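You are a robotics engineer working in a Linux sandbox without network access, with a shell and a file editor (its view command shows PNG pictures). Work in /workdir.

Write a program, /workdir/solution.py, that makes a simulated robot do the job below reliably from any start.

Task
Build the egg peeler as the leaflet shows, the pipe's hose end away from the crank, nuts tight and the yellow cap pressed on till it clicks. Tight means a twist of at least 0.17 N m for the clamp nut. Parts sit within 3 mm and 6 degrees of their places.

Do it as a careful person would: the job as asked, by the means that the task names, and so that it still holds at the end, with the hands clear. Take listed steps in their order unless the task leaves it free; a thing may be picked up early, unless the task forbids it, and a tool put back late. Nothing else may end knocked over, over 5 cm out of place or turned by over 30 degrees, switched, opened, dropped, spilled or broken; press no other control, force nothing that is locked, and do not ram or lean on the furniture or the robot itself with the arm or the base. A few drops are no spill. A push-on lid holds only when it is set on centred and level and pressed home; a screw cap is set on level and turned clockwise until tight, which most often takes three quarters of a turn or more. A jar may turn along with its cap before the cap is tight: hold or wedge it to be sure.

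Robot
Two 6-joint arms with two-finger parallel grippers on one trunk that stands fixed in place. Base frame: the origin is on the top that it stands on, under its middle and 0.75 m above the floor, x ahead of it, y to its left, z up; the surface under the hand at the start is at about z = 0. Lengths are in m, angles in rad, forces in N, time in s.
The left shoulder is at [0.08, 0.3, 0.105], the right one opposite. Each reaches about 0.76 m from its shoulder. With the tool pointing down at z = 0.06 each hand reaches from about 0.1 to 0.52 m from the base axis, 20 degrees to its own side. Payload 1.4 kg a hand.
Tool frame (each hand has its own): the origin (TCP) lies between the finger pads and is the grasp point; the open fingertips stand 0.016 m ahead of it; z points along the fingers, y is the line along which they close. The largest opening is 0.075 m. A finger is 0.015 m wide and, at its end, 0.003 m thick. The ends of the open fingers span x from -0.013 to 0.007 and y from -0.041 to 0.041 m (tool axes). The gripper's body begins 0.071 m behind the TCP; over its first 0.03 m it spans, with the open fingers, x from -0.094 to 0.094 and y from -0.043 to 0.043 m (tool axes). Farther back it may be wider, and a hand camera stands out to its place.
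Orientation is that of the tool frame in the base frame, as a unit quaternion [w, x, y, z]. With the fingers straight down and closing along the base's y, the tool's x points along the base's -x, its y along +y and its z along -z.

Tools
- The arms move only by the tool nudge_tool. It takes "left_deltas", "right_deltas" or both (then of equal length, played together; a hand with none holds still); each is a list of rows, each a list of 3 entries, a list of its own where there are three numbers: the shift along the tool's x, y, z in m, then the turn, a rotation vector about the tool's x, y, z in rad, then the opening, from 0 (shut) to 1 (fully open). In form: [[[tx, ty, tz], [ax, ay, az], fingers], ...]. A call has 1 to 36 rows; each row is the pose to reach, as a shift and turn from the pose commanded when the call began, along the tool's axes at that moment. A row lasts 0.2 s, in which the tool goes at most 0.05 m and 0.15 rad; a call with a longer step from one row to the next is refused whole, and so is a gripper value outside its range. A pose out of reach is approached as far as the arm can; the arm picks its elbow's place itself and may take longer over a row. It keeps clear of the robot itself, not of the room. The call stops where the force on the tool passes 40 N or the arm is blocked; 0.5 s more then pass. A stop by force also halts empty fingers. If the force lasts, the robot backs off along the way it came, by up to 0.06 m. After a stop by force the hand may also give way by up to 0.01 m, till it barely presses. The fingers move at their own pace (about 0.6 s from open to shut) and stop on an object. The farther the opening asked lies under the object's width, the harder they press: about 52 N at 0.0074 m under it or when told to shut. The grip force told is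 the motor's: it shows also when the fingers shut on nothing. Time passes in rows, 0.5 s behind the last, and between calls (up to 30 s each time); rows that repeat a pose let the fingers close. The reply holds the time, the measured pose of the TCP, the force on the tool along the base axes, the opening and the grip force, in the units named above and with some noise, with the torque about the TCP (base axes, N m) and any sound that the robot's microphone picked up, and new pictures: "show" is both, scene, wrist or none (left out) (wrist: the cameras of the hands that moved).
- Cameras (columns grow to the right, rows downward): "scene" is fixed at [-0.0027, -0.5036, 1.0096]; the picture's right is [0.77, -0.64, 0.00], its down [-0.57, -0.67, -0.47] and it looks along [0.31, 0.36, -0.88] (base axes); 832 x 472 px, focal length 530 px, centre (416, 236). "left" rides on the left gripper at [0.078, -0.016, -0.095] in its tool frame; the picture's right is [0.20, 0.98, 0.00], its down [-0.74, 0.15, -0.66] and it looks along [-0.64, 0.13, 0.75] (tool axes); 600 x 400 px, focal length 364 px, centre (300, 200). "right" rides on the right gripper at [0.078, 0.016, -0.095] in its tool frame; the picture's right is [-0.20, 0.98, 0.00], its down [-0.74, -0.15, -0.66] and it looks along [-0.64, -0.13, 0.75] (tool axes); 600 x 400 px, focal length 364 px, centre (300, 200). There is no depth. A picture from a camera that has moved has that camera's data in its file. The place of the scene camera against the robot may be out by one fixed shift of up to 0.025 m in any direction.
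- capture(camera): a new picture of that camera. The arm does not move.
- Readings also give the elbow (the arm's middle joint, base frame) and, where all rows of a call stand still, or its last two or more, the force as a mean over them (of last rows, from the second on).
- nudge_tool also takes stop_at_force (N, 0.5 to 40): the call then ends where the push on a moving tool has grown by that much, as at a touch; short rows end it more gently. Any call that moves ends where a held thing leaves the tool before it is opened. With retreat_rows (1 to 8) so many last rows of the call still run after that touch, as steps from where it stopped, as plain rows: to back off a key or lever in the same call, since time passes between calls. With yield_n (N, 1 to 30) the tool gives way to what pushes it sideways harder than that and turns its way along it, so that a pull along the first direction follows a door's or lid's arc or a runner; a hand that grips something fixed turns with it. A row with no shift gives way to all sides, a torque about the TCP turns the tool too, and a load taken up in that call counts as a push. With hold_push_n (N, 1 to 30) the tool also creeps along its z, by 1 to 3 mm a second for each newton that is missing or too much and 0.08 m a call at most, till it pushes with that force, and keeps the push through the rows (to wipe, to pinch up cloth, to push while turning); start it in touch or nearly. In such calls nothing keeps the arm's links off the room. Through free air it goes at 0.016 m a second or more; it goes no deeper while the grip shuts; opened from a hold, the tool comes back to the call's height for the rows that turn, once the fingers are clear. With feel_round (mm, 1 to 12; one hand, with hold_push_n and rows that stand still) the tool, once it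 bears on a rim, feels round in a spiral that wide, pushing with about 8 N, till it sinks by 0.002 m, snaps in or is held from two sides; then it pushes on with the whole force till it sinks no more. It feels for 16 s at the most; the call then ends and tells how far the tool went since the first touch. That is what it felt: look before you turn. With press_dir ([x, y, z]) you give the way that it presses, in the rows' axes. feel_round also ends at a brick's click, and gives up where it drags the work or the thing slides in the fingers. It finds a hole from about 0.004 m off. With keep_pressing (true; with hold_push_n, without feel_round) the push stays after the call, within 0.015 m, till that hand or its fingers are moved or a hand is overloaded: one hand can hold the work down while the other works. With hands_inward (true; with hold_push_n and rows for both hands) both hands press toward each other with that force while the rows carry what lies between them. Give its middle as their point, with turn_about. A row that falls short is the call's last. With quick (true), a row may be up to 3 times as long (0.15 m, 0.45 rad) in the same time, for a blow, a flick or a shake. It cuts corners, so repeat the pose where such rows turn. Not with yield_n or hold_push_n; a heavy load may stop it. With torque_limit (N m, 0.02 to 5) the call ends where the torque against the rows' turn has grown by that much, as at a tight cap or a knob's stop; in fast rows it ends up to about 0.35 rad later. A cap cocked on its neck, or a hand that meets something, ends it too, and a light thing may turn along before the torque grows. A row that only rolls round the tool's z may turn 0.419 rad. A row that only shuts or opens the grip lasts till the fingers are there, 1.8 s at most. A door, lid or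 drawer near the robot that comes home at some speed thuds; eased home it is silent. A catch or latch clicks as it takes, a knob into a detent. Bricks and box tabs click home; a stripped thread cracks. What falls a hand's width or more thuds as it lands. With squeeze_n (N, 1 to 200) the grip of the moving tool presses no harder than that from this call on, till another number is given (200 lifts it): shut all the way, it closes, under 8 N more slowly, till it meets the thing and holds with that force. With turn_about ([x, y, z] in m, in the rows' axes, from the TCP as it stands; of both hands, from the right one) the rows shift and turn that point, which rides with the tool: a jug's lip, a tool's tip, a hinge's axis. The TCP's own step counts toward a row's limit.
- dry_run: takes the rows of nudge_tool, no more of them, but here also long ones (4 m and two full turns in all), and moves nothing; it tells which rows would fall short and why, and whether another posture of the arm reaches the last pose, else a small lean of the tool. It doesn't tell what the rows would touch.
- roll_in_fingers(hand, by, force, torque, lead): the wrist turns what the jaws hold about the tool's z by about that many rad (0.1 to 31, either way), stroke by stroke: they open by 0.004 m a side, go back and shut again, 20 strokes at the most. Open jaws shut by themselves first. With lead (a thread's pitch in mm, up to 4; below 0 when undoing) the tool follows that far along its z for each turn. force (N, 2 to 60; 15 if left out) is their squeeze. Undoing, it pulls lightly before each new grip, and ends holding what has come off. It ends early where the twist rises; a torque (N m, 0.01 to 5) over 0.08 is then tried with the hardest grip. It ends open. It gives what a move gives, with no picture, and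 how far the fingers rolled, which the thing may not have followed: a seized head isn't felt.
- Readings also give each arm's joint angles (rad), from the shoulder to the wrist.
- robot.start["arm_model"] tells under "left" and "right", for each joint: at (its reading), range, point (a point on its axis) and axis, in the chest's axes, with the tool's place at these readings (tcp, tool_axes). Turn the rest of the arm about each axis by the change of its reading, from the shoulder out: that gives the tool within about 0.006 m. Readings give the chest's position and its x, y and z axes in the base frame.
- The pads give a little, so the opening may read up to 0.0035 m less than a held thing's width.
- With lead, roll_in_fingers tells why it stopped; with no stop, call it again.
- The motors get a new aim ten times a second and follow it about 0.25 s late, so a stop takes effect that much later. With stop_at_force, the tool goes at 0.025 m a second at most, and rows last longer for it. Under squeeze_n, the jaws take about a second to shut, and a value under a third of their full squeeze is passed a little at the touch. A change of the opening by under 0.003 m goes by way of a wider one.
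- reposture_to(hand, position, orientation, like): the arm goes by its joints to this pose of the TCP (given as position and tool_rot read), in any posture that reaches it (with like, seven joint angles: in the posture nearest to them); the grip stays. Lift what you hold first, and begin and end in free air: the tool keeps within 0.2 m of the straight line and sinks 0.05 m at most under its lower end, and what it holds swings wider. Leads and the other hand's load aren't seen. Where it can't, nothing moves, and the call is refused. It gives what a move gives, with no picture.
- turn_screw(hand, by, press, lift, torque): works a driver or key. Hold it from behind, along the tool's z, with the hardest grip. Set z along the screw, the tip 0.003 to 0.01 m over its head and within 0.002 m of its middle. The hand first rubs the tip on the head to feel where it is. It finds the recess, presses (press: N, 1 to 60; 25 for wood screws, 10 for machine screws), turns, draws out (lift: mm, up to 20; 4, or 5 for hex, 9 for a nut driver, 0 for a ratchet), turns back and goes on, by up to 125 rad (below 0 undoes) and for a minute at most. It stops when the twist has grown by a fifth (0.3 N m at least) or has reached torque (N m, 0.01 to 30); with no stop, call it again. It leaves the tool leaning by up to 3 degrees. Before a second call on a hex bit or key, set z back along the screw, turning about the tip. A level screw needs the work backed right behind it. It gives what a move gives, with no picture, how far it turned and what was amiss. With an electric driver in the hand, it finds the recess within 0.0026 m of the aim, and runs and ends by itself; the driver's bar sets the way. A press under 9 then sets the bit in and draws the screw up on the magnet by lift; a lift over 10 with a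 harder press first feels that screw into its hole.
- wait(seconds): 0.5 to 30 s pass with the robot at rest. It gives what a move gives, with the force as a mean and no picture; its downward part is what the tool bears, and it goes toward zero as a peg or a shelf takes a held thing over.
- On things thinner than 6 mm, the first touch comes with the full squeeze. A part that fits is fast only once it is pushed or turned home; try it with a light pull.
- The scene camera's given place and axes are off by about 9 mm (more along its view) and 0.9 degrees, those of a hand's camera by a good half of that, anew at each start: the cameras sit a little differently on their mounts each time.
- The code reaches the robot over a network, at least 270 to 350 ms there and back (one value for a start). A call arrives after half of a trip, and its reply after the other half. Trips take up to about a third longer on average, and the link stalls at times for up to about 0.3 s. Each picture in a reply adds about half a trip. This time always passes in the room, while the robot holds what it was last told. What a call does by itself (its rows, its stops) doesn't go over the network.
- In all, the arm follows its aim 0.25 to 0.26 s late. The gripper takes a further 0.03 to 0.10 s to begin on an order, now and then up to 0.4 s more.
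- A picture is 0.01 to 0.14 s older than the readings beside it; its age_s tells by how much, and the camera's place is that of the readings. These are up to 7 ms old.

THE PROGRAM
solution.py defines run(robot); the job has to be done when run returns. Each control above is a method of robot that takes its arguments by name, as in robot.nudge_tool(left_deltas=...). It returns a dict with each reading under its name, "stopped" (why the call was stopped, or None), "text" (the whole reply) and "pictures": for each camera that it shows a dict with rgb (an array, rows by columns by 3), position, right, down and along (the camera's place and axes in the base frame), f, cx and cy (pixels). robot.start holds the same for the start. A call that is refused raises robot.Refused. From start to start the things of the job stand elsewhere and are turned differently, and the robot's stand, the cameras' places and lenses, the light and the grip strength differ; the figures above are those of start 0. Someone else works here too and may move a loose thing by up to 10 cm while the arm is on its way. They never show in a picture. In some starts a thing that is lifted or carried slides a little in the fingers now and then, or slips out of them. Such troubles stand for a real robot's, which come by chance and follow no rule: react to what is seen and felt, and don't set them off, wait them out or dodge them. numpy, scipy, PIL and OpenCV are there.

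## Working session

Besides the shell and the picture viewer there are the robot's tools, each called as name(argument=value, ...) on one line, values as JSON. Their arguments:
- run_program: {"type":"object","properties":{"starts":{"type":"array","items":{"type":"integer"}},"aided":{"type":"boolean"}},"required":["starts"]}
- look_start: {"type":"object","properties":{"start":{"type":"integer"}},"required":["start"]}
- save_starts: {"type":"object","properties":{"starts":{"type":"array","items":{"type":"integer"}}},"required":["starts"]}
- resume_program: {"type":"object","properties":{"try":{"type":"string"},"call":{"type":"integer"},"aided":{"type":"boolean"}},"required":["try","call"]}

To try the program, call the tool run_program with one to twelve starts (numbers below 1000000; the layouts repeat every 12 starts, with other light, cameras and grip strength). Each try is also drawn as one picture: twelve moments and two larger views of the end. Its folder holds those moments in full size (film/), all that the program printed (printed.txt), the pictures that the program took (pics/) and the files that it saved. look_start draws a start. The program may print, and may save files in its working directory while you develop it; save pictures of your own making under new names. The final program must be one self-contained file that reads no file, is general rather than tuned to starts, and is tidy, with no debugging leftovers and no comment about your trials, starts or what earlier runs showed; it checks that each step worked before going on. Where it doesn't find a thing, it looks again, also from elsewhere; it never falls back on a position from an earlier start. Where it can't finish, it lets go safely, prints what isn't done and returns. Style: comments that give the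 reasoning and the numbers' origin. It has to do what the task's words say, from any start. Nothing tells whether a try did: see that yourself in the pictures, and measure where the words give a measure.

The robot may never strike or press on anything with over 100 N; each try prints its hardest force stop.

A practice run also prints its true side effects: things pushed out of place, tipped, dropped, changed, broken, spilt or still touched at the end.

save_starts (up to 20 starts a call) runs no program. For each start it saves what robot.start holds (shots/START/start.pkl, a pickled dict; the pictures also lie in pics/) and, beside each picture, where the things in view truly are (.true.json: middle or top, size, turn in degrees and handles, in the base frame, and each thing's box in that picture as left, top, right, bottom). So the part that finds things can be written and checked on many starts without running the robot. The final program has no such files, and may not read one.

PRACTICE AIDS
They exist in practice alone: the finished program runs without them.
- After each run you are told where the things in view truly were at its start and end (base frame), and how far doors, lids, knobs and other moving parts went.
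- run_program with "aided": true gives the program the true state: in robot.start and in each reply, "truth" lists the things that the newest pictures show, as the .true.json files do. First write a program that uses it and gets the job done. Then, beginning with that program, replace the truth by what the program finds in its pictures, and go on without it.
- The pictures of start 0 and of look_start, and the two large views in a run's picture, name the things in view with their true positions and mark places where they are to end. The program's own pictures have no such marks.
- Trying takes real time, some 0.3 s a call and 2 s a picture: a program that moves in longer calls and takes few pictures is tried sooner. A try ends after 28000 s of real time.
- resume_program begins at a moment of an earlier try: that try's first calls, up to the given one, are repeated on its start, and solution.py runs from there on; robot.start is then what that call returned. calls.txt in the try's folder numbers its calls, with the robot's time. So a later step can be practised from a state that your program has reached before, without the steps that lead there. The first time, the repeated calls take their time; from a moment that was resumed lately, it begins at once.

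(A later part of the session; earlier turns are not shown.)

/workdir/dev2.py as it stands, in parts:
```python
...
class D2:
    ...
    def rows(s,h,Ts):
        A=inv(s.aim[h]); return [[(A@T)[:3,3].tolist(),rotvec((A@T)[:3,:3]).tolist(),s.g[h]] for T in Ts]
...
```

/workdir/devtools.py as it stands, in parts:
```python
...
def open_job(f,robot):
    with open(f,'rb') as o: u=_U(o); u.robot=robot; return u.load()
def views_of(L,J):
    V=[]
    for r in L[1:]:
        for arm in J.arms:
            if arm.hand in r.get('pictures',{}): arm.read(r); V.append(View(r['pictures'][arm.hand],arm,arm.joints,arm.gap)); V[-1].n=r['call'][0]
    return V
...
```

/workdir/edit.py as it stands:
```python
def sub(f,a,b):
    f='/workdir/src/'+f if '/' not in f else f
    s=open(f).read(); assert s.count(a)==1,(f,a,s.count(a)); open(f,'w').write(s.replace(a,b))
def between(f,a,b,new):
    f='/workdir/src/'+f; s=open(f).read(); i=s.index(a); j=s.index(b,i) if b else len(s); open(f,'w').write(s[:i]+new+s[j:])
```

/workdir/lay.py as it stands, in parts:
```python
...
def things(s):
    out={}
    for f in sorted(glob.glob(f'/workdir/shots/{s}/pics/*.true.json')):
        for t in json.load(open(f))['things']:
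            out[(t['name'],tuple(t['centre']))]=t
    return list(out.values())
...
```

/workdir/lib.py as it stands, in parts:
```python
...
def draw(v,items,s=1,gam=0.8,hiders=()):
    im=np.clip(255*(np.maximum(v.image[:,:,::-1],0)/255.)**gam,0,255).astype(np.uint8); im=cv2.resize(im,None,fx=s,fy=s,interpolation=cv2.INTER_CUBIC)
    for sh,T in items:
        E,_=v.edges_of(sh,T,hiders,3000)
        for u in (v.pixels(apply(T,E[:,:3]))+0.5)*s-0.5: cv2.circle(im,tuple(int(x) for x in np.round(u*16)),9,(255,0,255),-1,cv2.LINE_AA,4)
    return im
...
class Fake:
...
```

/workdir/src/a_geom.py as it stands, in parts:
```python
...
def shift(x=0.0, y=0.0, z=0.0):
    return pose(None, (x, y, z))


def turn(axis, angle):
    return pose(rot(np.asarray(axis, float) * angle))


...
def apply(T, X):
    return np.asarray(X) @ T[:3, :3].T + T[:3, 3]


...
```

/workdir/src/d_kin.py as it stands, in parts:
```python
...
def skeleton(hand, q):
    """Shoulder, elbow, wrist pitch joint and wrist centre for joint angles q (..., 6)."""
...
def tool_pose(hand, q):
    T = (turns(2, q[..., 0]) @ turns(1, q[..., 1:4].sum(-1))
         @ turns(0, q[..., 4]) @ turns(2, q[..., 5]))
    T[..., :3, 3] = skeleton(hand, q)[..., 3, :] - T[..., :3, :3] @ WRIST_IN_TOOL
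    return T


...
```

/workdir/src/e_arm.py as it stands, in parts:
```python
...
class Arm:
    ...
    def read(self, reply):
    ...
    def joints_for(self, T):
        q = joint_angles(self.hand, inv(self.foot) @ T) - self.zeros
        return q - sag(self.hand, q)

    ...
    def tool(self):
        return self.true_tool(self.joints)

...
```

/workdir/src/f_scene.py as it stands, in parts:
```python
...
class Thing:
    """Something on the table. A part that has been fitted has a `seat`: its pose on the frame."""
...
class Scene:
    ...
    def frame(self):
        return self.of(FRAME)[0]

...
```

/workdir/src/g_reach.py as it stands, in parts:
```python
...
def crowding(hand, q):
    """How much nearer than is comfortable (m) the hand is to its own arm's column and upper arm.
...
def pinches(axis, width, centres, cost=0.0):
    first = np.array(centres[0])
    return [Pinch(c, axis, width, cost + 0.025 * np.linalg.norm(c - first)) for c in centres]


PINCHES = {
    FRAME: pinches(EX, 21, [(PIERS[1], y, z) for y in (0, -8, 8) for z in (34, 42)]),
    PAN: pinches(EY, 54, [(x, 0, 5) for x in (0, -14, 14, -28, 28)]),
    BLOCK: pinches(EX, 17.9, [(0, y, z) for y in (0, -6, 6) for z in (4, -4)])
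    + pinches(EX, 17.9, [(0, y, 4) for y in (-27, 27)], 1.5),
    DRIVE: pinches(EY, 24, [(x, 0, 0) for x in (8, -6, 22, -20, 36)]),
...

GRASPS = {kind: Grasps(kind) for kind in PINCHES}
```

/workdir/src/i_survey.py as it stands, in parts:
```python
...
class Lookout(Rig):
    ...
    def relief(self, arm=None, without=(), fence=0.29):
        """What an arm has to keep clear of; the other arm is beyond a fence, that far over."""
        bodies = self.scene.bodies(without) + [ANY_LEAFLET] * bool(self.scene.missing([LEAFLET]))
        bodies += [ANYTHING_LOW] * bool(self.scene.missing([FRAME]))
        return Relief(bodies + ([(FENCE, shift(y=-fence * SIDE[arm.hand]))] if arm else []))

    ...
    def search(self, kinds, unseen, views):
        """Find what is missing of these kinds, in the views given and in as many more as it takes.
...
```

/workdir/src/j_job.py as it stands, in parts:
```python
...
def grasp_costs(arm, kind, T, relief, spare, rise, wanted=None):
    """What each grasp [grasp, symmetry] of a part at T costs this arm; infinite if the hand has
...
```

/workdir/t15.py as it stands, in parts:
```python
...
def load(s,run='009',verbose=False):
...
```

resume_program(try="013_start1", call=63, aided=true)

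```text
start 1: the program ran to its end; ended at 271 s after 21 calls; force stops 0; side effects: none; picture: runs/020_start1/film.png
truly, at the start (base frame, m): peeler frame middle [0.33, -0.005, 0.053], turned -90.0 degrees; shell pan middle [0.162, 0.427, 0.018], turned 47.0 degrees; bearing block middle [0.171, 0.212, 0.018], turned -123.0 degrees; bearing block middle [0.449, 0.077, 0.013], turned 178.0 degrees; drive roller middle [0.353, 0.309, 0.026], turned -88.0 degrees; idle roller middle [0.408, 0.322, 0.026], turned -88.0 degrees; spray pipe middle [0.465, 0.318, 0.028], turned -88.0 degrees; bearing clamp middle [0.352, -0.307, 0.04], turned 117.0 degrees; side guard middle [0.435, -0.27, 0.031], turned -90.0 degrees; bearing clamp middle [0.09, -0.423, 0.032], turned 176.0 degrees; side guard middle [0.49, -0.27, 0.031], turned -90.0 degrees; spacer middle [0.25, -0.245, 0.021], turned 12.0 degrees; crank wheel middle [0.413, -0.432, 0.028], turned 55.0 degrees; clamp nut middle [0.09, 0.031, 0.007], turned 93.0 degrees; clamp nut middle [0.211, 0.006, 0.007], turned -21.0 degrees; spindle cap middle [0.148, -0.379, 0.008], turned 147.0 degrees
truly, at the end (base frame, m): peeler frame middle [0.247, -0.054, 0.058], turned -70.0 degrees; shell pan middle [0.162, 0.427, 0.018], turned 47.0 degrees; bearing block middle [0.171, 0.212, 0.018], turned -123.0 degrees; bearing block middle [0.449, 0.077, 0.013], turned 178.0 degrees; drive roller middle [0.353, 0.309, 0.026], turned -88.0 degrees; idle roller middle [0.408, 0.322, 0.026], turned -88.0 degrees; spray pipe middle [0.465, 0.318, 0.028], turned -88.0 degrees; bearing clamp middle [0.352, -0.307, 0.04], turned 118.0 degrees; side guard middle [0.435, -0.27, 0.031], turned -90.0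 degrees; bearing clamp middle [0.09, -0.423, 0.032], turned 176.0 degrees; side guard middle [0.49, -0.27, 0.031], turned -90.0 degrees; spacer middle [0.25, -0.245, 0.021], turned 12.0 degrees; crank wheel middle [0.413, -0.432, 0.028], turned 55.0 degrees; clamp nut middle [0.442, -0.083, 0.007], turned 15.0 degrees; clamp nut middle [0.09, 0.031, 0.007], turned 93.0 degrees; clamp nut middle [0.15, -0.233, 0.007], turned -126.0 degrees
gap 21.70 [ 3.4 1. -0.2]
lifted [-9.3 -9.1 14.6 -3.5 3.5 -0.8] [ -0.1 -0.2 -16.4] [-0. -0.2 -0.1] 21.70
0.57 0.39 [-0.  0.1 0.3 0. -1.6 0.3] [318.8 -16.3 12. ] [ 3.4 -2.2 57.2]
[([0.32, -0.013, 0.063], -91.0, 4)]
moved [ -0.1  0.4 -20.9] [-1.1 -0.2 -0. ]
[([0.24, -0.063, 0.093], -72.0, 4)]
0.61 0.39 [ 1.6 -0.9 -1.6 -1. -3.2 -0.2] [244.7 -61.8 43.6] [ 2.  2.4 57.2]
down [ 1.5 4.6 12.2 1.9 -0.5 0.4] [ 1.3 -0.2 -14.4]
[([0.247, -0.054, 0.058], -70.0, 5)]
```

```bash
cd /workdir
cat lay.py; python lay.py | cut -c1-330
```

```text
import json,glob,sys
def things(s):
    out={}
    for f in sorted(glob.glob(f'/workdir/shots/{s}/pics/*.true.json')):
        for t in json.load(open(f))['things']:
            out[(t['name'],tuple(t['centre']))]=t
    return list(out.values())
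if __name__=='__main__':
    ab={'peeler frame':'FR','shell pan':'pan','bearing block':'blk','drive roller':'drv','idle roller':'idl','spray pipe':'pip','bearing clamp':'clp','side guard':'grd','spacer':'spc','crank wheel':'whl','clamp nut':'nut'}
    for s in range(12):
        T=sorted(things(s),key=lambda t:t['name'])
        print(s,' '.join(f"{ab.get(t['name'],t['name'])}({int(t['centre'][0]*1000)},{int(t['centre'][1]*1000)},{int(t['centre'][2]*1000)}"+(f";{int(t['yaw'])}" if t['name'] not in('clamp nut','spacer') else '')+(f";t{t['tilt']}" if t['tilt'] and 'roller' not in t['name'] and 'pipe' not in t['name'] else '')+')' for t in T))
0 blk(278,402,21;6) blk(245,201,18;-122;t10) clp(360,-87,32;-174) clp(351,-440,32;102) nut(176,-402,7) nut(396,-341,15) nut(232,-126,11;t90) whl(583,-442,20;58) drv(351,334,26;-95) idl(407,339,26;-95) FR(383,65,53;176) pan(114,478,14;-31) grd(435,-220,31;-90) grd(490,-220,31;-90) spc(176,-447,13) pip(463,328,28;-95)
1 blk(171,212,18;-123;t5) blk(449,77,13;178) clp(352,-307,40;117) clp(90,-423,32;176) nut(90,31,7) nut(211,6,7) whl(413,-432,28;55) drv(353,309,26;-88) idl(408,322,26;-88) FR(330,-5,53;-90) pan(162,427,18;47;t9) grd(435,-270,31;-90) grd(490,-270,31;-90) spc(250,-245,21) spindle cap(148,-379,8;147) pip(465,318,28;-88)
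2 blk(368,578,13;95) blk(131,153,13;131) clp(315,-399,32;-61) clp(146,-13,32;169) nut(383,-149,15) nut(210,-161,11;t24) nut(295,-206,15) nut(360,-202,15) whl(501,-381,24;43;t6) drv(369,408,26;-90) idl(424,418,26;-90) FR(331,107,53;-100) pan(270,375,22;39) grd(435,-170,31;-90) grd(490,-170,31;-90) pip(569,449,9;103)
3 blk(256,49,18;167;t5) blk(111,-133,13;66) clp(277,-105,32;140) clp(114,-465,32;66) nut(378,-606,7) nut(343,-563,11;t90) nut(301,-317,15) whl(321,-398,28;-83) drv(369,208,26;-90) idl(424,219,26;-90) FR(452,-100,53;94) pan(263,173,22;-17) grd(435,-370,31;-90) grd(490,-370,31;-90) spc(192,-421,10;t90) pip(481,213,28;-90)
4 blk(345,471,13;87) blk(318,248,21;0) clp(185,-292,32;3) clp(111,-471,32;164) nut(325,-230,15) nut(245,39,7) nut(216,-496,7) whl(409,-442,28;166) drv(369,308,26;-90) idl(424,319,26;-90) FR(384,2,53;107) pan(190,279,19;111;t6) grd(435,-270,31;-90) grd(490,-270,31;-90) spc(599,-247,13) pip(481,313,28;-90)
5 blk(196,401,18;-127;t7) blk(115,-18,13;-24) clp(469,-77,32;126) clp(321,-252,40;-168) nut(216,-71,7) nut(117,-437,7) nut(173,-108,7) whl(414,-422,28;44) drv(369,308,26;-90) idl(424,319,26;-90) FR(330,-5,53;-90) pan(160,235,14;-97) grd(435,-270,31;-90) grd(490,-270,31;-90) spc(520,-260,21) pip(312,331,18;93)
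6 blk(75,94,13;90) blk(258,138,21;167) clp(305,-357,40;0) clp(328,-529,40;141) nut(228,-552,12;t31) nut(180,-297,7) nut(417,-574,7) whl(450,-493,28;0) drv(369,208,26;-90) idl(424,219,26;-90) FR(330,-121,53;38) pan(232,314,22;-120) grd(435,-370,31;-90) grd(490,-370,31;-90) spc(256,-497,21) pip(481,213,28;-90)
7 blk(315,471,21;1) blk(212,303,20;-56;t8) clp(312,-113,40;-86) clp(272,-4,32;89) nut(121,-175,7) nut(104,-118,7) nut(407,-220,15) whl(416,-339,28;-47) drv(367,407,26;-89) idl(422,418,26;-89) FR(343,162,53;-175) pan(190,460,20;48;t5) grd(435,-170,31;-90) grd(490,-170,31;-90) spc(160,-55,13) pip(479,413,28;-89)
8 blk(175,373,18;135;t6) blk(469,216,13;70) clp(490,66,32;-22) clp(226,-345,32;-62) nut(197,142,7) nut(162,-65,7) nut(56,-166,7) whl(463,-323,24;-66;t6) drv(350,468,26;-86) idl(404,482,26;-85) FR(321,164,53;-89) pan(154,501,19;0;t4) grd(419,-113,31;-90) grd(474,-113,31;-90) spc(202,245,13) pip(470,577,15;-72)
9 blk(212,392,21;-78) blk(580,426,13;174) clp(117,-195,32;-118) clp(254,-240,40;-165) nut(212,-396,7) nut(411,-352,12;t34) nut(129,74,7) whl(532,-201,20;147) drv(319,408,26;-90) idl(374,419,26;-90) FR(275,75,53;-89) pan(163,469,21;11;t6) grd(385,-170,31;-90) grd(440,-170,31;-90) spc(173,-23,13) pip(458,363,18;88)
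10 blk(319,430,21;-166) clp(188,-63,32;-7) clp(291,-278,40;179) nut(189,-382,7) nut(322,-437,15) nut(118,-172,7) nut(186,-453,7) whl(406,-467,25;-12;t8) drv(369,308,26;-90) idl(424,319,26;-90) FR(307,-17,53;-93) pan(234,449,21;-76;t5) grd(435,-270,31;-90) grd(490,-270,31;-90) spindle cap(596,-249,8;112) pip(500,-25,10;86)
11 blk(148,413,13;5) blk(318,348,21;0) clp(349,-73,34;-90;t22) nut(271,-263,15) nut(270,-398,7) nut(219,-57,7) nut(229,23,7) whl(409,-312,28;65) drv(369,408,26;-90) idl(424,419,26;-90) FR(358,140,53;172) pan(255,450,22;-90) grd(435,-170,31;-90) grd(490,-170,31;-90) spc(140,101,13) pip(481,413,28;-90)
```

```bash
cd /workdir && cat > t28.py <<'EOF'
from devtools import *
import lay
J=open_job('runs/013_start1/job63.pkl',Fake(1)); sc=J.scene; keep=[t for t in sc.things if t.kind in (FRAME,LEAFLET)]
def table(F,lx=0.555,ly=0):
    sc.things=list(keep); sc.frame.pose=F; sc.of(LEAFLET)[0].pose=shift(lx,ly); out=[]
    for st in STEPS:
        rel=J.relief(None); goal=F@shift(z=st.drop)@st.seat; c=[]
        for arm in J.arms:
            g=grasp_costs(arm,st.kind,goal,rel,4*MM,st.entry-st.drop+0.006)+GRASPS[st.kind].cost[:,None]
            k=np.unravel_index(g.argmin(),g.shape); c.append((g.min(),np.arccos(-(goal@GRASPS[st.kind].tools[k])[2,2])/DEG))
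        out.append(st.kind.name.split()[-1][:3]+' '+'/'.join('-' if not np.isfinite(x) else f'{x:.1f}' for x,a in c)+f'@{min(c)[1]:.0f}'*bool(np.isfinite(min(c)[0])))
        th=Thing(st.kind,F@st.seat); th.seat=st.seat; sc.things.append(th)
    return ' '.join(out)
for s in (0,2,3,4,6,7,8,9,11):
    t=[t for t in lay.things(s) if 'frame' in t['name']][0]
    print(s,t['centre'][:2],t['yaw'],table(shift(*t['centre'][:2])@turn(EZ,t['yaw']*DEG),0.5 if s==9 else 0.555))
EOF
time python t28.py
```

```text
0 [0.383, 0.065] 176.0 pan 1.0/-@10 blo 1.2/1.7@40 blo 0.1/0.1@20 rol 0.0/0.3@10 rol 3.5/2.7@18 cla 0.6/1.0@30 cla 0.2/0.3@10 nut 1.2/2.1@30 nut 2.1/1.7@50 nut 0.9/1.2@0 nut 1.0/1.6@10 gua 0.0/1.9@10 gua 0.8/0.9@20 spa 0.0/0.1@0 whe 0.8/0.9@10 cap 1.4/1.5@0 pip 0.1/0.7@20
2 [0.331, 0.107] -100.0 pan 0.4/3.6@0 blo 0.1/-@20 blo 0.1/0.3@20 rol 0.0/0.3@0 rol 3.0/4.7@25 cla 0.2/2.7@10 cla 0.2/0.3@10 nut 1.0/3.2@10 nut 0.7/-@10 nut 0.9/1.1@0 nut 1.4/1.4@10 gua 0.0/0.8@0 gua 0.0/1.2@0 spa 0.1/0.0@10 whe 1.1/1.0@20 cap 1.4/1.4@10 pip 0.1/0.7@20
3 [0.452, -0.1] 94.0 pan -/0.9@0 blo -/0.1@20 blo 0.6/0.1@20 rol 1.9/0.0@10 rol 3.4/2.6@31 cla -/0.3@20 cla 0.7/0.3@20 nut -/1.1@20 nut 3.0/1.0@10 nut 2.5/1.7@30 nut 1.2/1.1@10 gua -/1.1@10 gua -/0.0@10 spa 0.3/0.4@30 whe 1.4/-@20 cap 1.5/1.7@20 pip 1.4/0.5@15
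4 [0.384, 0.002] 107.0 pan 1.4/0.9@0 blo -/0.1@20 blo 0.1/0.1@20 rol 0.1/0.1@10 rol 3.0/2.6@31 cla 2.5/0.3@20 cla 0.3/0.3@20 nut 3.5/0.8@20 nut 2.4/1.5@10 nut 1.1/1.7@20 nut 1.0/1.1@10 gua 0.8/0.9@20 gua 0.8/0.1@10 spa 0.1/0.4@10 whe 0.8/1.8@10 cap 1.4/1.7@0 pip 0.3/0.5@30
6 [0.33, -0.121] 38.0 pan -/0.4@0 blo 0.3/0.3@30 blo 0.3/0.5@30 rol 0.5/0.0@0 rol 2.7/2.7@15 cla 0.6/0.5@10 cla 0.5/0.7@30 nut 1.9/1.4@0 nut 1.1/1.4@20 nut 1.9/1.4@10 nut 1.7/1.4@10 gua -/0.0@0 gua 2.7/0.0@0 spa 0.4/0.9@30 whe -/1.0@20 cap 1.7/1.5@20 pip 0.5/0.0@10
7 [0.343, 0.162] -175.0 pan 0.4/-@0 blo 0.1/-@20 blo 0.1/0.3@20 rol 0.0/1.4@0 rol 3.4/3.3@31 cla 0.3/-@20 cla 0.2/0.5@10 nut 1.1/-@20 nut 1.2/2.4@30 nut 1.0/1.4@0 nut 0.7/1.1@0 gua 0.0/-@10 gua 0.0/-@10 spa 0.0/0.3@0 whe 0.8/1.9@10 cap 1.4/1.7@0 pip 0.0/1.5@10
8 [0.321, 0.164] -89.0 pan 0.4/-@0 blo 0.1/-@20 blo 0.1/0.4@20 rol 0.0/1.0@0 rol 2.8/-@25 cla 0.2/-@10 cla 0.2/0.6@10 nut 1.0/2.9@0 nut 1.1/-@20 nut 1.0/1.1@0 nut 0.7/2.0@10 gua 0.0/1.2@0 gua 0.0/-@0 spa 0.1/0.2@10 whe 0.8/1.0@10 cap 1.4/1.5@0 pip 0.1/1.2@20
9 [0.275, 0.075] -89.0 pan 0.4/1.4@0 blo 0.1/-@20 blo 0.1/0.1@20 rol 0.0/0.0@0 rol 3.2/3.7@15 cla 0.2/1.9@10 cla 0.2/0.3@10 nut 1.0/1.8@0 nut 1.1/3.7@20 nut 0.7/1.0@10 nut 0.7/1.1@10 gua 0.0/0.8@0 gua 0.0/0.8@0 spa 0.1/0.0@10 whe 1.0/0.8@10 cap 1.4/1.4@0 pip 0.0/0.3@10
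11 [0.358, 0.14] 172.0 pan 0.5/-@0 blo 0.8/1.8@40 blo 0.1/0.3@20 rol 0.0/0.9@0 rol 3.4/2.8@31 cla 0.8/1.0@30 cla 0.2/0.5@10 nut 1.6/-@20 nut 1.2/1.7@20 nut 0.9/1.4@0 nut 1.1/1.1@20 gua 0.0/-@10 gua 0.0/1.6@10 spa 0.0/0.3@0 whe 0.9/1.8@0 cap 1.4/1.7@0 pip 0.1/0.7@20
real	0m15.611s
user	0m15.162s
sys	0m0.444s
```

```bash
cd /workdir
python - <<'EOF'
from edit import *
sub('g_reach.py','    FRAME: pinches(EX, 21, [(PIERS[1], y, z) for y in (0, -8, 8) for z in (34, 42)]),\n','')
sub('g_reach.py','for kind in PINCHES}','for kind in PARTS}')
EOF
cat > t29.py <<'EOF'
from devtools import *
L=pickle.load(open('runs/017_start1/log.pkl','rb')); J=open_job('runs/017_start1/job268.pkl',Fake(1)); V=views_of(L,J)
print([v.n for v in V])
R={r['call'][0]:r for r in L[1:]}
ims=[]
for v in [v for v in V if 240<v.n<266]:
    t=[t for t in R[v.n]['truth'] if 'clamp' in t['name'] and 'nut' not in t['name']]
    print(v.n,v.tool[:3,3]*1000,v.tool[:3,2],v.joints,[(x['centre'],x['yaw'],x['tilt']) for x in t])
    ims.append(draw(v,[],gam=1.3))
cv2.imwrite('v/a.png',np.vstack([np.hstack(ims[:2]),np.hstack(ims[2:4])]))
for n in range(240,268): r=R[n]; print(n,r['right_position'],r['right_contact_force'],(r['stopped'] or '')[:60],[str(v)[:70] for k,v in r.items() if 'reach' in k])
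EOF
python t29.py
```

```text
[204, 206, 217, 222, 227, 232, 236, 239, 241, 249, 254, 259, 264, 268, 271, 273, 285, 290, 295, 299, 303]
241 [ 367.59 -298.27   51.52] [-0.28 -0.16 -0.95] [ 0.13  0.6   1.44  1.4   0.15 -0.27] [([0.352, -0.307, 0.04], 117.0, 0), ([0.09, -0.423, 0.032], 176.0, 0)]
249 [328.25 120.08 136.61] [ 0.35  0.01 -0.94] [ 1.19  0.68  0.94  1.34  0.34 -1.9 ] [([0.331, 0.12, 0.108], -90.0, 1), ([0.09, -0.423, 0.032], 176.0, 0)]
254 [328.06 118.99 135.32] [ 0.39  0.05 -0.92] [ 1.19  0.6   1.1   1.21  0.36 -1.95] [([0.331, 0.119, 0.108], -89.0, 1), ([0.09, -0.423, 0.032], 176.0, 0)]
259 [327.53 119.21 134.66] [ 0.4   0.08 -0.91] [ 1.19  0.57  1.17  1.15  0.35 -1.96] [([0.331, 0.119, 0.108], -89.0, 1), ([0.09, -0.423, 0.032], 176.0, 0)]
264 [327.81 119.7  134.54] [ 0.4   0.07 -0.92] [ 1.19  0.57  1.16  1.16  0.35 -1.97] [([0.331, 0.12, 0.108], -89.0, 1), ([0.09, -0.423, 0.032], 176.0, 0)]
240 [0.3661, -0.2989, 0.0516] [-0.8, 0.0, 0.7]  []
241 [0.3661, -0.2989, 0.0516] [-0.8, -0.1, -0.7]  []
242 [0.3607, -0.3005, 0.0622] [0.5, 0.4, -1.0]  []
243 [0.3618, -0.3007, 0.0653] [0.6, 0.6, -0.4]  []
244 [0.352, -0.3054, 0.0368] [1.3, 0.5, 0.4]  []
245 [0.3518, -0.3055, 0.037] [1.5, -0.1, -0.6]  []
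246 [0.3587, -0.3039, 0.0493] [-0.5, -0.1, -1.5]  []
247 [0.3343, 0.1029, 0.173] [0.3, -3.0, -1.3]  []
248 [0.3286, 0.1152, 0.1453] [-0.6, -0.9, 4.7]  []
249 [0.3286, 0.1152, 0.1453] [-1.1, -0.6, 5.1]  []
250 [0.3285, 0.1132, 0.145] [-2.9, 0.5, 7.4]  []
251 [0.3284, 0.1135, 0.1447] [-4.5, -1.0, 7.6]  []
252 [0.3286, 0.1138, 0.1442] [-4.9, -3.7, 7.6]  []
253 [0.3285, 0.1141, 0.1439] [-6.0, -4.3, 8.4]  []
254 [0.3285, 0.1141, 0.1439] [-5.4, -2.4, 8.5]  []
255 [0.3282, 0.1142, 0.1434] [-7.8, -1.8, 10.5]  []
256 [0.3281, 0.1142, 0.1433] [-7.1, -3.6, 11.8]  ['row 2 (row 2: joint 6 at its end (1 is at the shoulder); short by 0.00']
257 [0.328, 0.1143, 0.143] [-8.8, -5.4, 10.8]  []
258 [0.328, 0.1143, 0.1431] [-8.4, -5.0, 10.5]  ['row 1 (row 1: joint 6 at its end (1 is at the shoulder); short by 0.00']
259 [0.328, 0.1143, 0.1431] [-7.2, -4.2, 10.1]  []
260 [0.3281, 0.1147, 0.1431] [-7.9, -3.8, 10.9]  ['row 3 (row 3: joint 6 at its end (1 is at the shoulder); short by 0.00']
261 [0.3281, 0.1147, 0.1429] [-8.6, -5.7, 10.9]  ['row 3 (row 3: joint 6 at its end (1 is at the shoulder); short by 0.00']
262 [0.3283, 0.1148, 0.1431] [-9.9, -5.6, 10.4]  ['row 3 (row 3: joint 6 at its end (1 is at the shoulder); short by 0.00']
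263 [0.3283, 0.1149, 0.1431] [-9.2, -4.5, 13.0]  ['row 3 (row 3: joint 6 at its end (1 is at the shoulder); short by 0.00']
264 [0.3283, 0.1148, 0.143] [-9.8, -4.8, 12.4]  []
265 [0.3272, 0.1102, 0.1478] [-0.4, 0.7, 1.8] stopped in row 7 (right hand): the force on the tool changed ['row 7 (row 7: joint 6 at its end (1 is at the shoulder); short by 0.00']
266 [0.3268, 0.1131, 0.1455] [0.2, 0.2, 0.5]  []
267 [0.3169, 0.1121, 0.1652] [0.5, -0.7, -0.6]  []
```

View /workdir/v/a.png

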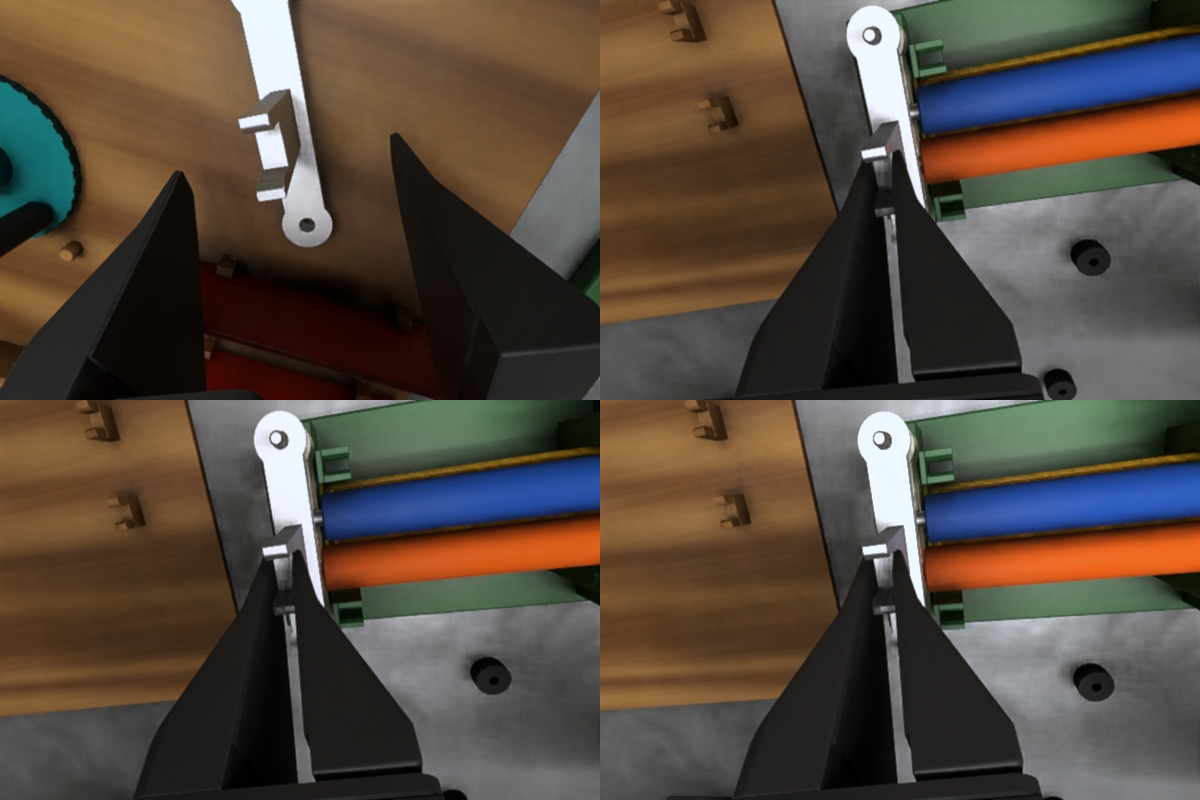

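```bash
cd /workdir && cat > t29.py <<'EOF'
from devtools import *
L=pickle.load(open('runs/016_start1/log.pkl','rb')); J=open_job('runs/016_start1/job169.pkl',Fake(1)); V=views_of(L,J)
print([v.n for v in V])
R={r['call'][0]:r for r in L[1:]}
ims=[]
for v in [v for v in V if 145<v.n<170]:
    t=[t for t in R[v.n]['truth'] if 'block' in t['name']]
    print(v.n,v.arm.hand,v.tool[:3,3]*1000,v.tool[:3,2],[(x['centre'],x['yaw'],x['tilt']) for x in t])
    ims.append(draw(v,[(BLOCK.shape,v.tool@v.arm.hold)] if len(ims)==2 else [],gam=1.3))
cv2.imwrite('v/a.png',np.vstack([np.hstack(ims[:2]),np.hstack(ims[2:4])]))
for n in range(144,170): r=R[n]; h=v.arm.hand; print(n,r[h+'_position'],r[h+'_contact_force'],(r['stopped'] or '')[:60],[str(v)[:70] for k,v in r.items() if 'reach' in k])
EOF
python t29.py
```

```text
[140, 142, 151, 156, 161, 165, 169, 172, 174, 184, 189, 194, 198, 202]
151 right [326.41 -50.93 136.14] [ 0.35  0.01 -0.94] [([0.332, -0.05, 0.114], 90.0, 4), ([0.331, 0.12, 0.063], -90.0, 0)]
156 right [325.5  -51.49 123.69] [ 0.34  0.01 -0.94] [([0.331, -0.051, 0.101], 90.0, 5), ([0.331, 0.12, 0.063], -90.0, 0)]
161 right [325.41 -51.3  124.95] [ 0.35  0.03 -0.94] [([0.331, -0.05, 0.102], 90.0, 4), ([0.331, 0.12, 0.063], -90.0, 0)]
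165 right [325.01 -51.32 125.1 ] [ 0.36  0.04 -0.93] [([0.331, -0.05, 0.103], 91.0, 4), ([0.331, 0.12, 0.063], -90.0, 0)]
169 right [312.28 -53.04 109.66] [ 0.38  0.06 -0.92] [([0.33, -0.05, 0.063], 90.0, 0), ([0.331, 0.12, 0.063], -90.0, 0)]
144 [0.1794, 0.2008, 0.0661] [-0.2, -2.3, 0.4]  []
145 [0.172, 0.2071, 0.0335] [0.1, 1.0, 1.0]  []
146 [0.1725, 0.2076, 0.0366] [0.7, 1.2, -0.2]  []
147 [0.1723, 0.2074, 0.0363] [0.2, 2.1, -0.1]  []
148 [0.1785, 0.2087, 0.0597] [0.1, 1.3, -0.2]  []
149 [0.3228, -0.0449, 0.1647] [-0.6, -0.6, -0.7]  []
150 [0.3288, -0.0495, 0.1381] [-1.6, -1.3, 2.0]  []
151 [0.3287, -0.0495, 0.1381] [-1.7, -0.3, 1.3]  []
152 [0.3271, -0.0489, 0.1206] [0.3, 1.4, 1.9]  []
153 [0.3279, -0.0493, 0.1209] [-0.5, 0.2, -0.7]  []
154 [0.3279, -0.0499, 0.1257] [0.1, 0.9, -0.2]  []
155 [0.3276, -0.0499, 0.1256] [0.3, 0.7, 0.1]  []
156 [0.3276, -0.0499, 0.1256] [-0.2, 1.2, 0.1]  []
157 [0.3269, -0.0499, 0.1262] [1.0, 2.8, 1.2]  []
158 [0.3272, -0.0501, 0.126] [-0.4, 0.0, -0.4]  []
159 [0.3273, -0.0501, 0.126] [-0.1, -0.2, -1.1]  []
160 [0.3275, -0.0497, 0.1268] [-0.4, 0.0, -0.5]  []
161 [0.3275, -0.0497, 0.1269] [-1.0, 0.5, -0.9]  []
162 [0.327, -0.0495, 0.1264] [0.3, 1.0, 0.1]  []
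163 [0.3268, -0.0496, 0.1276] [0.4, 0.2, 0.4]  []
164 [0.3271, -0.0496, 0.1271] [-0.3, 0.4, -0.3]  []
165 [0.3271, -0.0497, 0.1271] [-0.5, -0.2, 1.2]  []
166 [0.3244, -0.0491, 0.0883] [-0.9, -0.3, -0.9] stopped in row 14 (right hand): the force on the tool change []
167 [0.3246, -0.049, 0.0883] [-0.4, 0.4, -0.2]  []
168 [0.3142, -0.0512, 0.1119] [0.1, 1.2, 0.5]  []
169 [0.3142, -0.0512, 0.1118] [-0.1, 0.6, -0.5]  []
```

View /workdir/v/a.png

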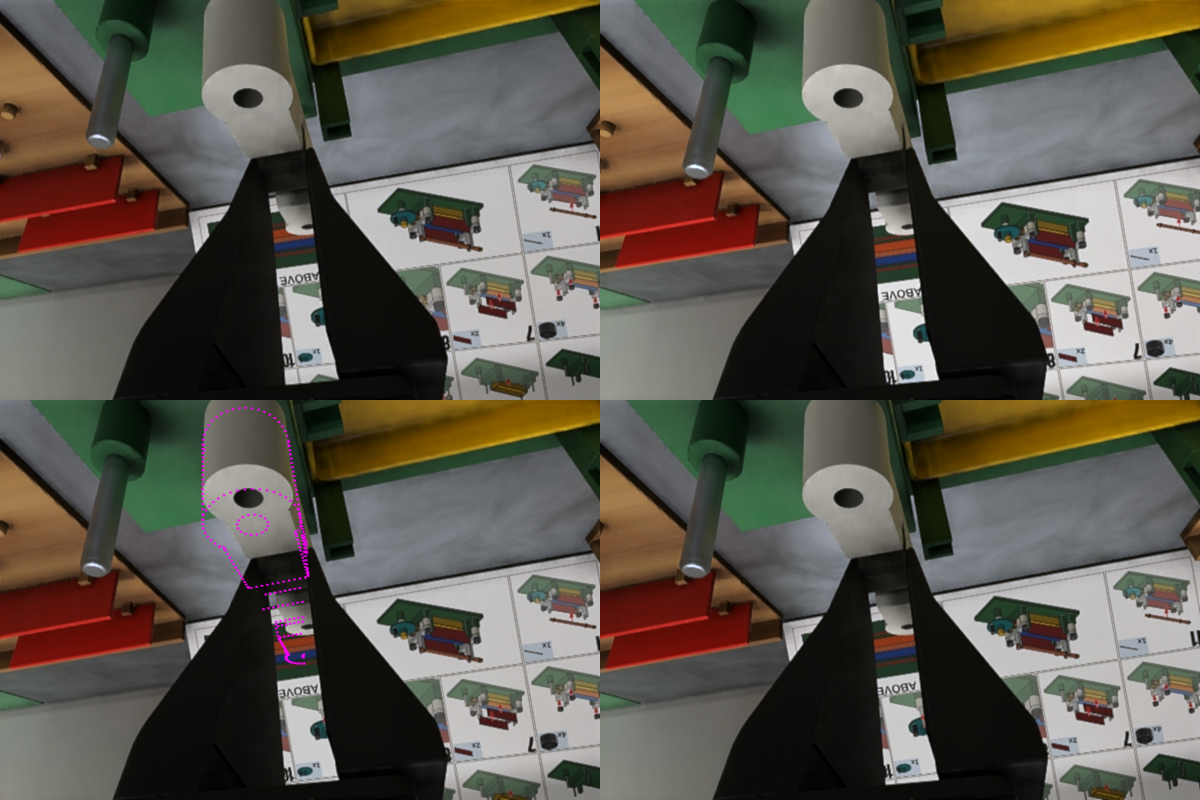

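```bash
cd /workdir
grep -l dry_run runs/*/solution.py; python - <<'EOF'
import glob
for f in glob.glob('/workdir/runs/*/solution.py'):
    s=open(f).read()
    if 'dry_run' in s:
        print(f); print(s[:1500]); print(open(f.replace('solution.py','printed.txt')).read()[:1200]); break
EOF
```

```text
runs/011_start1/solution.py
/workdir/runs/011_start1/solution.py
import sys; sys.path.insert(0,'/workdir')
from dev2 import *
def run(robot):
    D=D2(robot); rng=np.random.default_rng(0); h='left'; out=[]
    q=np.array([0,0,1.6,1.3,0,0]); D.joints({'left':q,'right':np.array([-.7,-.4,1.7,1.2,0,0])})
    n=0; t=time.time()
    while n<500:
        near=n%2==0
        a=rng.uniform(-2.3,2.3); r=rng.uniform(.06,.22)
        p=BASE[h]+[r*np.cos(a),r*np.sin(a),rng.uniform(.015,.12)] if near else np.array([rng.uniform(0.02,.2),rng.uniform(-.12,.2),rng.uniform(.015,.12)])
        T=pose(rot(EZ*rng.uniform(-np.pi,np.pi))@rot(EY*(np.pi+rng.uniform(-.6,.6)))@rot(EX*rng.uniform(-.2,.2)),p)
        g=joint_angles(h,T)
        if joint_room(g)<0.03: continue
        via=np.r_[g[0],0.1,1.6,1.3,0,g[5]]
        P=list(tool_pose(h,np.linspace(q,via,7)[1:]))+list(tool_pose(h,np.linspace(via,g,9)[1:]))
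        try: r=robot.dry_run(left_deltas=D.rows(h,P))
        except robot.Refused as e: r={'text':'REFUSED '+str(e)}
        out.append((g,via,{k:v for k,v in r.items() if k!='pictures'})); n+=1
    print(time.time()-t); print(out[0][2])
    pickle.dump(out,open('dry.pkl','wb'))

275.89141726493835
{'stopped': None, 'text': 'left hand would fall short: row 6, 7, 8, 9, 10, 11, 12, 13, 14 (row 6: joint 4, 6 at its end (1 is at the shoulder); short by 0.053 m and 2.793 rad; no clear posture reaches the last pose from here)', 'left hand would fall short': 'row 6, 7, 8, 9, 10, 11, 12, 13, 14 (row 6: joint 4, 6 at its end (1 is at the shoulder); short by 0.053 m and 2.793 rad; no clear posture reaches the last pose from here)'}
```

```bash
cd /workdir && cat > t30.py <<'EOF'
from devtools import *
import re
D=pickle.load(open('runs/011_start1/dry.pkl','rb')); rows=[]
for g,via,r in D:
    t=r['text']
    kind='ok' if 'fall short' not in t else 'body' if 'body' in t else 'joint'
    rows.append((kind,crowding('left',g)*1000,np.linalg.norm(tool_pose('left',g)[:2,3]-BASE['left'][:2]),t))
import collections
print(collections.Counter(r[0] for r in rows)); print([r[3] for r in rows if r[0]=='ok'][:1]); print([r[3] for r in rows if r[0]=='body'][:3])
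for lo in range(-40,70,10):
    S=[r for r in rows if lo<=r[1]<lo+10]; print(lo,sum(r[0]=='ok' for r in S),sum(r[0]=='body' for r in S))
J=open_job('runs/013_start1/job63.pkl',Fake(1)); sc=J.scene; sc.things=[]
rel=J.relief(None)
for kind,xy in [(NUT,(150,-233)),(NUT,(56,-166)),(NUT,(180,-297)),(NUT,(121,-175)),(CAP,(148,-379)),(CLAMP,(90,-423)),(NUT,(90,31)),(BLOCK,(75,94)),(BLOCK,(115,-18))]:
    T=shift(xy[0]*MM,xy[1]*MM)@kind.rests[0]; o=[]
    if xy==(75,94): T=T@turn(EZ,np.pi/2)
    for arm in J.arms:
        c=grasp_costs(arm,kind,T,rel,8*MM,0.025)+GRASPS[kind].cost[:,None]; k=np.unravel_index(c.argmin(),c.shape); tool=T@GRASPS[kind].tools[k]; q=arm.joints_for(tool)
        o.append((round(c.min(),1),round(crowding(arm.hand,q)*1000),tool[:3,2].round(1),q.round(1)) if np.isfinite(c.min()) else None)
    print(kind.name,xy,*o)
EOF
python t30.py
```

```text
Counter({'ok': 276, 'body': 199, 'joint': 25})
['every row is in reach']
["left hand would fall short: row 5, 6, 7, 8, 9, 10, 11, 12, 13, 14 (row 5: the arm would meet the robot's body; short by 0.043 m and 0.244 rad; no clear posture reaches the last pose from here; it does with the tool turned by [0.244, 0.0, 0.105] rad about the base axes)", "left hand would fall short: row 14 (row 14: the arm would meet the robot's body; short by 0.013 m and 0.017 rad; no clear posture reaches the last pose from here)", "left hand would fall short: row 12, 13, 14 (row 12: the arm would meet the robot's body; short by 0.006 m and 0.017 rad; no clear posture reaches the last pose from here)"]
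-40 26 7
-30 16 7
-20 24 7
-10 20 10
0 15 4
10 11 9
20 13 11
30 7 22
40 2 21
50 2 18
60 0 11
clamp nut (150, -233) None None
clamp nut (56, -166) None None
clamp nut (180, -297) None None
clamp nut (121, -175) None None
spindle cap (148, -379) None None
bearing clamp (90, -423) None None
clamp nut (90, 31) None None
bearing block (75, 94) None None
bearing block (115, -18) None None
```

```bash
cd /workdir && sed -i 's/rel=J.relief(None)/rel=Relief(ROBOT_PARTS)/' t30.py && cat >> t30.py <<'EOF'
print()
for g,via,r in D:
    t=r['text']
    if 'body' in t and crowding('left',g)<0 and t.count(',')<7: 
        p=tool_pose('left',g)[:3,3]; w=skeleton('left',g)[3]; print(round(crowding('left',g)*1000),(p*1000).round(),(w*1000).round(),g.round(1),t[28:50])
EOF
python t30.py | tail -n +15
```

```text
clamp nut (150, -233) (np.float64(3.4), -220, array([ 0.3, -0.1, -0.9]), array([-1.6,  1.1,  0.7,  1.2, -0.4,  1.8])) (np.float64(3.2), 6, array([-0.3,  0.2, -0.9]), array([ 0.1, -0.1,  2.5,  1.1, -0.2,  0.7]))
clamp nut (56, -166) (np.float64(1.5), -197, array([-0.2,  0. , -1. ]), array([-1.5,  0.9,  1. ,  1.2,  0.1, -1.4])) (np.float64(1.5), -5, array([-0.2, -0.1, -1. ]), array([ 1.2, -0.2,  2.5,  1. , -0.1,  0.8]))
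clamp nut (180, -297) None (np.float64(2.3), 0, array([-0.2,  0.3, -0.9]), array([-0.5, -0.1,  2.5,  1. , -0.1,  0.6]))
clamp nut (121, -175) (np.float64(1.5), -200, array([-0.2, -0. , -1. ]), array([-1.3,  0.9,  1. ,  1.2,  0.1, -1.6])) (np.float64(1.5), -8, array([-0.2,  0. , -1. ]), array([ 0.7, -0.2,  2.5,  1. , -0.1,  0.8]))
spindle cap (148, -379) None (np.float64(2.3), -2, array([ 0.1,  0.3, -0.9]), array([-1.2, -0.1,  2.5,  1. , -0.1,  0.7]))
bearing clamp (90, -423) None (np.float64(1.4), 1, array([ 0. ,  0.6, -0.8]), array([-1.5,  0.4,  2.1,  1.3, -0. ,  0.2]))
clamp nut (90, 31) (np.float64(1.5), -95, array([ 0. ,  0.2, -1. ]), array([-1.5,  0.4,  1.8,  1.1, -0. ,  0.1])) (np.float64(1.5), -114, array([-0. , -0.2, -1. ]), array([1.5, 0.6, 1.5, 1.2, 0. , 0. ]))
bearing block (75, 94) (np.float64(0.0), -53, array([-0.,  0., -1.]), array([-1.8, -0.2,  2.4,  0.9, -0. ,  1.4])) (np.float64(0.0), -167, array([-0.,  0., -1.]), array([ 1.7,  0.5,  1.6,  1. , -0. , -1.4]))
bearing block (115, -18) (np.float64(0.0), -127, array([-0., -0., -1.]), array([-1.5,  0.4,  1.7,  1. , -0. ,  0.1])) (np.float64(0.0), -96, array([ 0.,  0., -1.]), array([ 1.4,  0.3,  1.9,  0.9, -0. , -0.1]))

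-131 [ 73. -31.  53.] [121. -17. 217.] [-1.4  0.2  1.8  1.1  0.  -1.9] row 14 (row 14: the ar
-124 [151.  32.  31.] [ 88. -34. 176.] [-1.5  0.4  1.8  1.2 -0.2  1.1] row 13, 14 (row 13: th
-181 [ 63. -92.  20.] [ 47. -48. 186.] [-1.6  0.2  2.   0.4 -0.1  0.1] row 8, 9, 10, 11, 12, 
-160 [ 73. -61.  36.] [101. -47. 205.] [-1.5  0.3  1.9  0.7  0.  -0.7] row 12, 13, 14 (row 12
-52 [91. 81. 33.] [ 76.  90. 205.] [-1.5 -0.2  2.3  0.9 -0.3 -1.6] row 8, 9, 10, 11, 12, 
-74 [82. 33. 23.] [ 81.   9. 193.] [-1.5  0.1  2.1  0.8 -0.1 -0.2] row 11, 12, 13, 14 (ro
-40 [52. 80. 59.] [ 99.  23. 215.] [-1.4  0.1  2.   1.1  0.2 -0.2] row 13, 14 (row 13: th
0 [ 71. 416.  45.] [114. 473. 202.] [ 1.3 -0.2  2.4  1.2  0.   0.7] row 14 (row 14: the ar
-133 [61. -6. 43.] [ 79. -33. 211.] [-1.5  0.3  1.8  1.   0.3  0.9] row 11, 12, 13, 14 (ro
-82 [52. 49. 33.] [ 87.   9. 197.] [-1.5  0.2  2.   1.   0.  -0.6] row 9, 10, 11, 12, 13,
-97 [74. 42. 21.] [138.  39. 180.] [-1.3  0.1  2.2  0.8  0.2 -0.8] row 14 (row 14: the ar
-10 [ 94. 169.  58.] [215. 174. 180.] [-0.7 -0.1  2.4  1.2  0.3 -0.6] row 14 (row 14: the ar
-30 [ 60. 111.  19.] [ 49. 106. 190.] [-1.6 -0.2  2.4  0.9  0.2  1.4] row 9, 10, 11, 12, 13,
-171 [ 104. -104.   17.] [  78. -162.  177.] [-1.5  0.9  1.   1.4  0.1  1. ] row 14 (row 14: the ar
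-59 [118. 103. 119.] [ 17.  87. 257.] [-1.8 -0.2  2.1  1.3 -0.4  1.1] row 6, 7, 8, 9, 10 (ro
-58 [145.  89.  40.] [ 40.  73. 176.] [-1.7 -0.   2.3  0.9 -0.4  1.3] row 6, 7, 8, 9 (row 6:
-155 [ 32. -66.  21.] [ 61. -25. 185.] [-1.6  0.2  2.1  0.4  0.2  0.2] row 8, 9, 10, 11, 12, 
-98 [47.  5. 28.] [ 48. -66. 185.] [-1.6  0.5  1.7  1.2  0.1  0.3] row 9, 10, 11, 12, 13,
-34 [ 58. 115.  38.] [ 79.  93. 207.] [-1.5 -0.1  2.3  1.2 -0.1 -1.9] row 11, 12, 13, 14 (ro
-167 [  80. -119.   85.] [  33. -112.  251.] [-1.6  0.5  1.3  1.3 -0.5 -1.5] row 6, 7, 8, 9, 10, 11
-68 [92. 38. 16.] [ 44. -75. 136.] [-1.6  0.7  1.6  1.4 -0.2  0.2] row 8, 9, 10, 11, 12, 
```

```bash
cd /workdir && cat > t30.py <<'EOF'
from devtools import *
import re
D=pickle.load(open('runs/011_start1/dry.pkl','rb')); rows=[]
def mast(q):
    s,e,p,w=skeleton('left',q); T=tool_pose('left',q)
    a=np.linspace(s,e,12); b=np.linspace(e,p,12); c=np.linspace(p,w,4); d=apply(T,[[-.044,0,-.11]])
    return [np.linalg.norm(x[:,:2],axis=1).min()*1000 for x in (a,b,c,d)]
for g,via,r in D:
    t=r['text']
    if crowding('left',g)>-0.005 or 'joint' in t: continue
    m=re.search(r'row ([\d, ]+)',t); R=[int(x) for x in m.group(1).split(',')] if m else []
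    if R and (14 not in R or R[0]<7): continue
    rows.append((min(mast(g)),bool(R),np.round(mast(g)),g.round(1)))
for r in sorted(rows,key=lambda r:r[0])[:48]: print(int(r[0]),'X' if r[1] else '.',r[2],r[3])
EOF
python t30.py
```

```text
42 X [286.  92.  66.  42.] [-1.6 -0.1  2.3  0.5  0.2  0.4]
42 X [165.  42.  92.  85.] [-1.6  0.5  1.4  1.4  0.   1.2]
47 X [127.  48.  87.  75.] [-1.6  0.7  1.6  1.4 -0.2  0.2]
49 X [222.  50.  50.  91.] [-1.6  0.2  2.   0.4 -0.1  0.1]
51 X [168.  51.  82.  71.] [-1.6  0.5  1.7  1.2  0.1  0.3]
52 X [166.  53. 106. 140.] [-1.6  0.5  1.5  1.  -0.5 -1. ]
54 X [113.  54. 122.  98.] [-1.6  0.8  1.4  1.4  0.1 -0.1]
54 . [116.  54. 148. 140.] [-1.6  0.7  1.1  1.4  0.   1.4]
57 X [134.  57. 140. 152.] [-1.6  0.7  1.   1.4  0.1  0.4]
58 X [232.  59.  59.  67.] [-1.6  0.2  1.9  1.1 -0.2 -1.7]
60 . [187.  60.  96. 109.] [-1.6  0.4  1.4  1.2 -0.   0.8]
61 X [242.  62.  61.  71.] [-1.6  0.2  2.1  0.4  0.2  0.2]
63 . [141.  64. 134. 129.] [-1.6  0.6  1.2  1.4  0.   0.4]
70 X [218.  77.  86.  71.] [-1.5  0.3  1.8  1.   0.3  0.9]
71 X [102.  72. 180. 168.] [-1.5  0.9  1.   1.4  0.1  1. ]
72 X [286.  76.  73.  76.] [-1.6 -0.   2.1  1.  -0.1 -0.7]
73 . [138.  73. 151. 153.] [-1.5  0.7  1.1  1.4 -0.1  1.6]
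73 . [238.  73.  73. 109.] [-1.5  0.2  2.1  1.2 -0.5  1.1]
78 . [141.  78. 141. 136.] [-1.5  0.6  1.3  1.5 -0.2  0.8]
79 . [287. 107.  95.  79.] [-1.5 -0.1  2.   0.8  0.2  0.6]
80 . [200.  80.  99.  91.] [-1.5  0.4  1.7  1.2  0.1  1.5]
81 X [256.  82.  82.  86.] [-1.5  0.1  2.1  0.8 -0.1 -0.2]
81 . [186.  82. 115. 104.] [-1.5  0.4  1.6  1.1  0.3  1.4]
82 . [140.  82. 155. 158.] [-1.5  0.7  1.4  1.1 -0.1  0.7]
83 . [246.  84.  84.  97.] [-1.5  0.2  1.7  1.5 -0.2 -1.9]
84 X [191.  85.  94.  99.] [-1.5  0.4  1.8  1.2 -0.2  1.1]
85 X [247.  88.  88.  86.] [-1.5  0.2  2.   1.   0.  -0.6]
86 . [165.  87. 141. 156.] [-1.5  0.5  1.3  1.3 -0.3  1.2]
87 . [262.  88.  88.  98.] [-1.5  0.1  1.8  1.1 -0.1  1.7]
91 . [180.  91. 133. 133.] [-1.5  0.5  1.3  1.3  0.  -0.7]
92 X [260. 101. 101.  92.] [-1.4  0.1  2.   1.1  0.2 -0.2]
93 X [237.  94.  94. 107.] [-1.5  0.2  2.3  1.1  0.3 -0.6]
94 X [220.  95. 103. 119.] [-1.5  0.3  1.9  0.7  0.  -0.7]
96 . [271.  97.  97. 102.] [-1.4  0.1  1.9  1.1 -0.1  1.3]
100 . [181. 101. 138. 159.] [-1.4  0.5  1.6  0.9 -0.1  0.2]
101 . [287. 115. 112. 102.] [-1.5 -0.2  2.2  1.1  0.2 -0.2]
102 . [202. 103. 121. 132.] [-1.4  0.4  1.8  1.  -0.2  1.7]
102 . [190. 103. 123. 112.] [-1.4  0.4  1.7  1.1  0.2  1.6]
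103 . [202. 104. 130. 165.] [-1.4  0.4  1.4  1.  -0.2 -0.4]
106 . [194. 106. 139. 142.] [-1.4  0.4  1.5  1.   0.5  1. ]
107 . [251. 107. 110. 111.] [-1.4  0.1  1.8  1.1  0.1  0.8]
111 X [287. 111. 111. 136.] [-1.5 -0.1  2.3  1.2 -0.1 -1.9]
111 . [204. 112. 137. 149.] [-1.4  0.4  1.5  1.1 -0.   0.4]
112 . [176. 112. 162. 191.] [-1.4  0.5  1.3  1.  -0.1  0.5]
112 X [286. 118. 117. 112.] [-1.6 -0.2  2.4  0.9  0.2  1.4]
112 . [174. 113. 164. 186.] [-1.4  0.5  1.4  1.1 -0.2 -1.2]
115 . [213. 115. 115. 115.] [-1.4  0.3  2.   1.4  0.  -0.3]
115 . [176. 115. 165. 154.] [-1.4  0.5  1.4  1.2  0.4  1.6]
```

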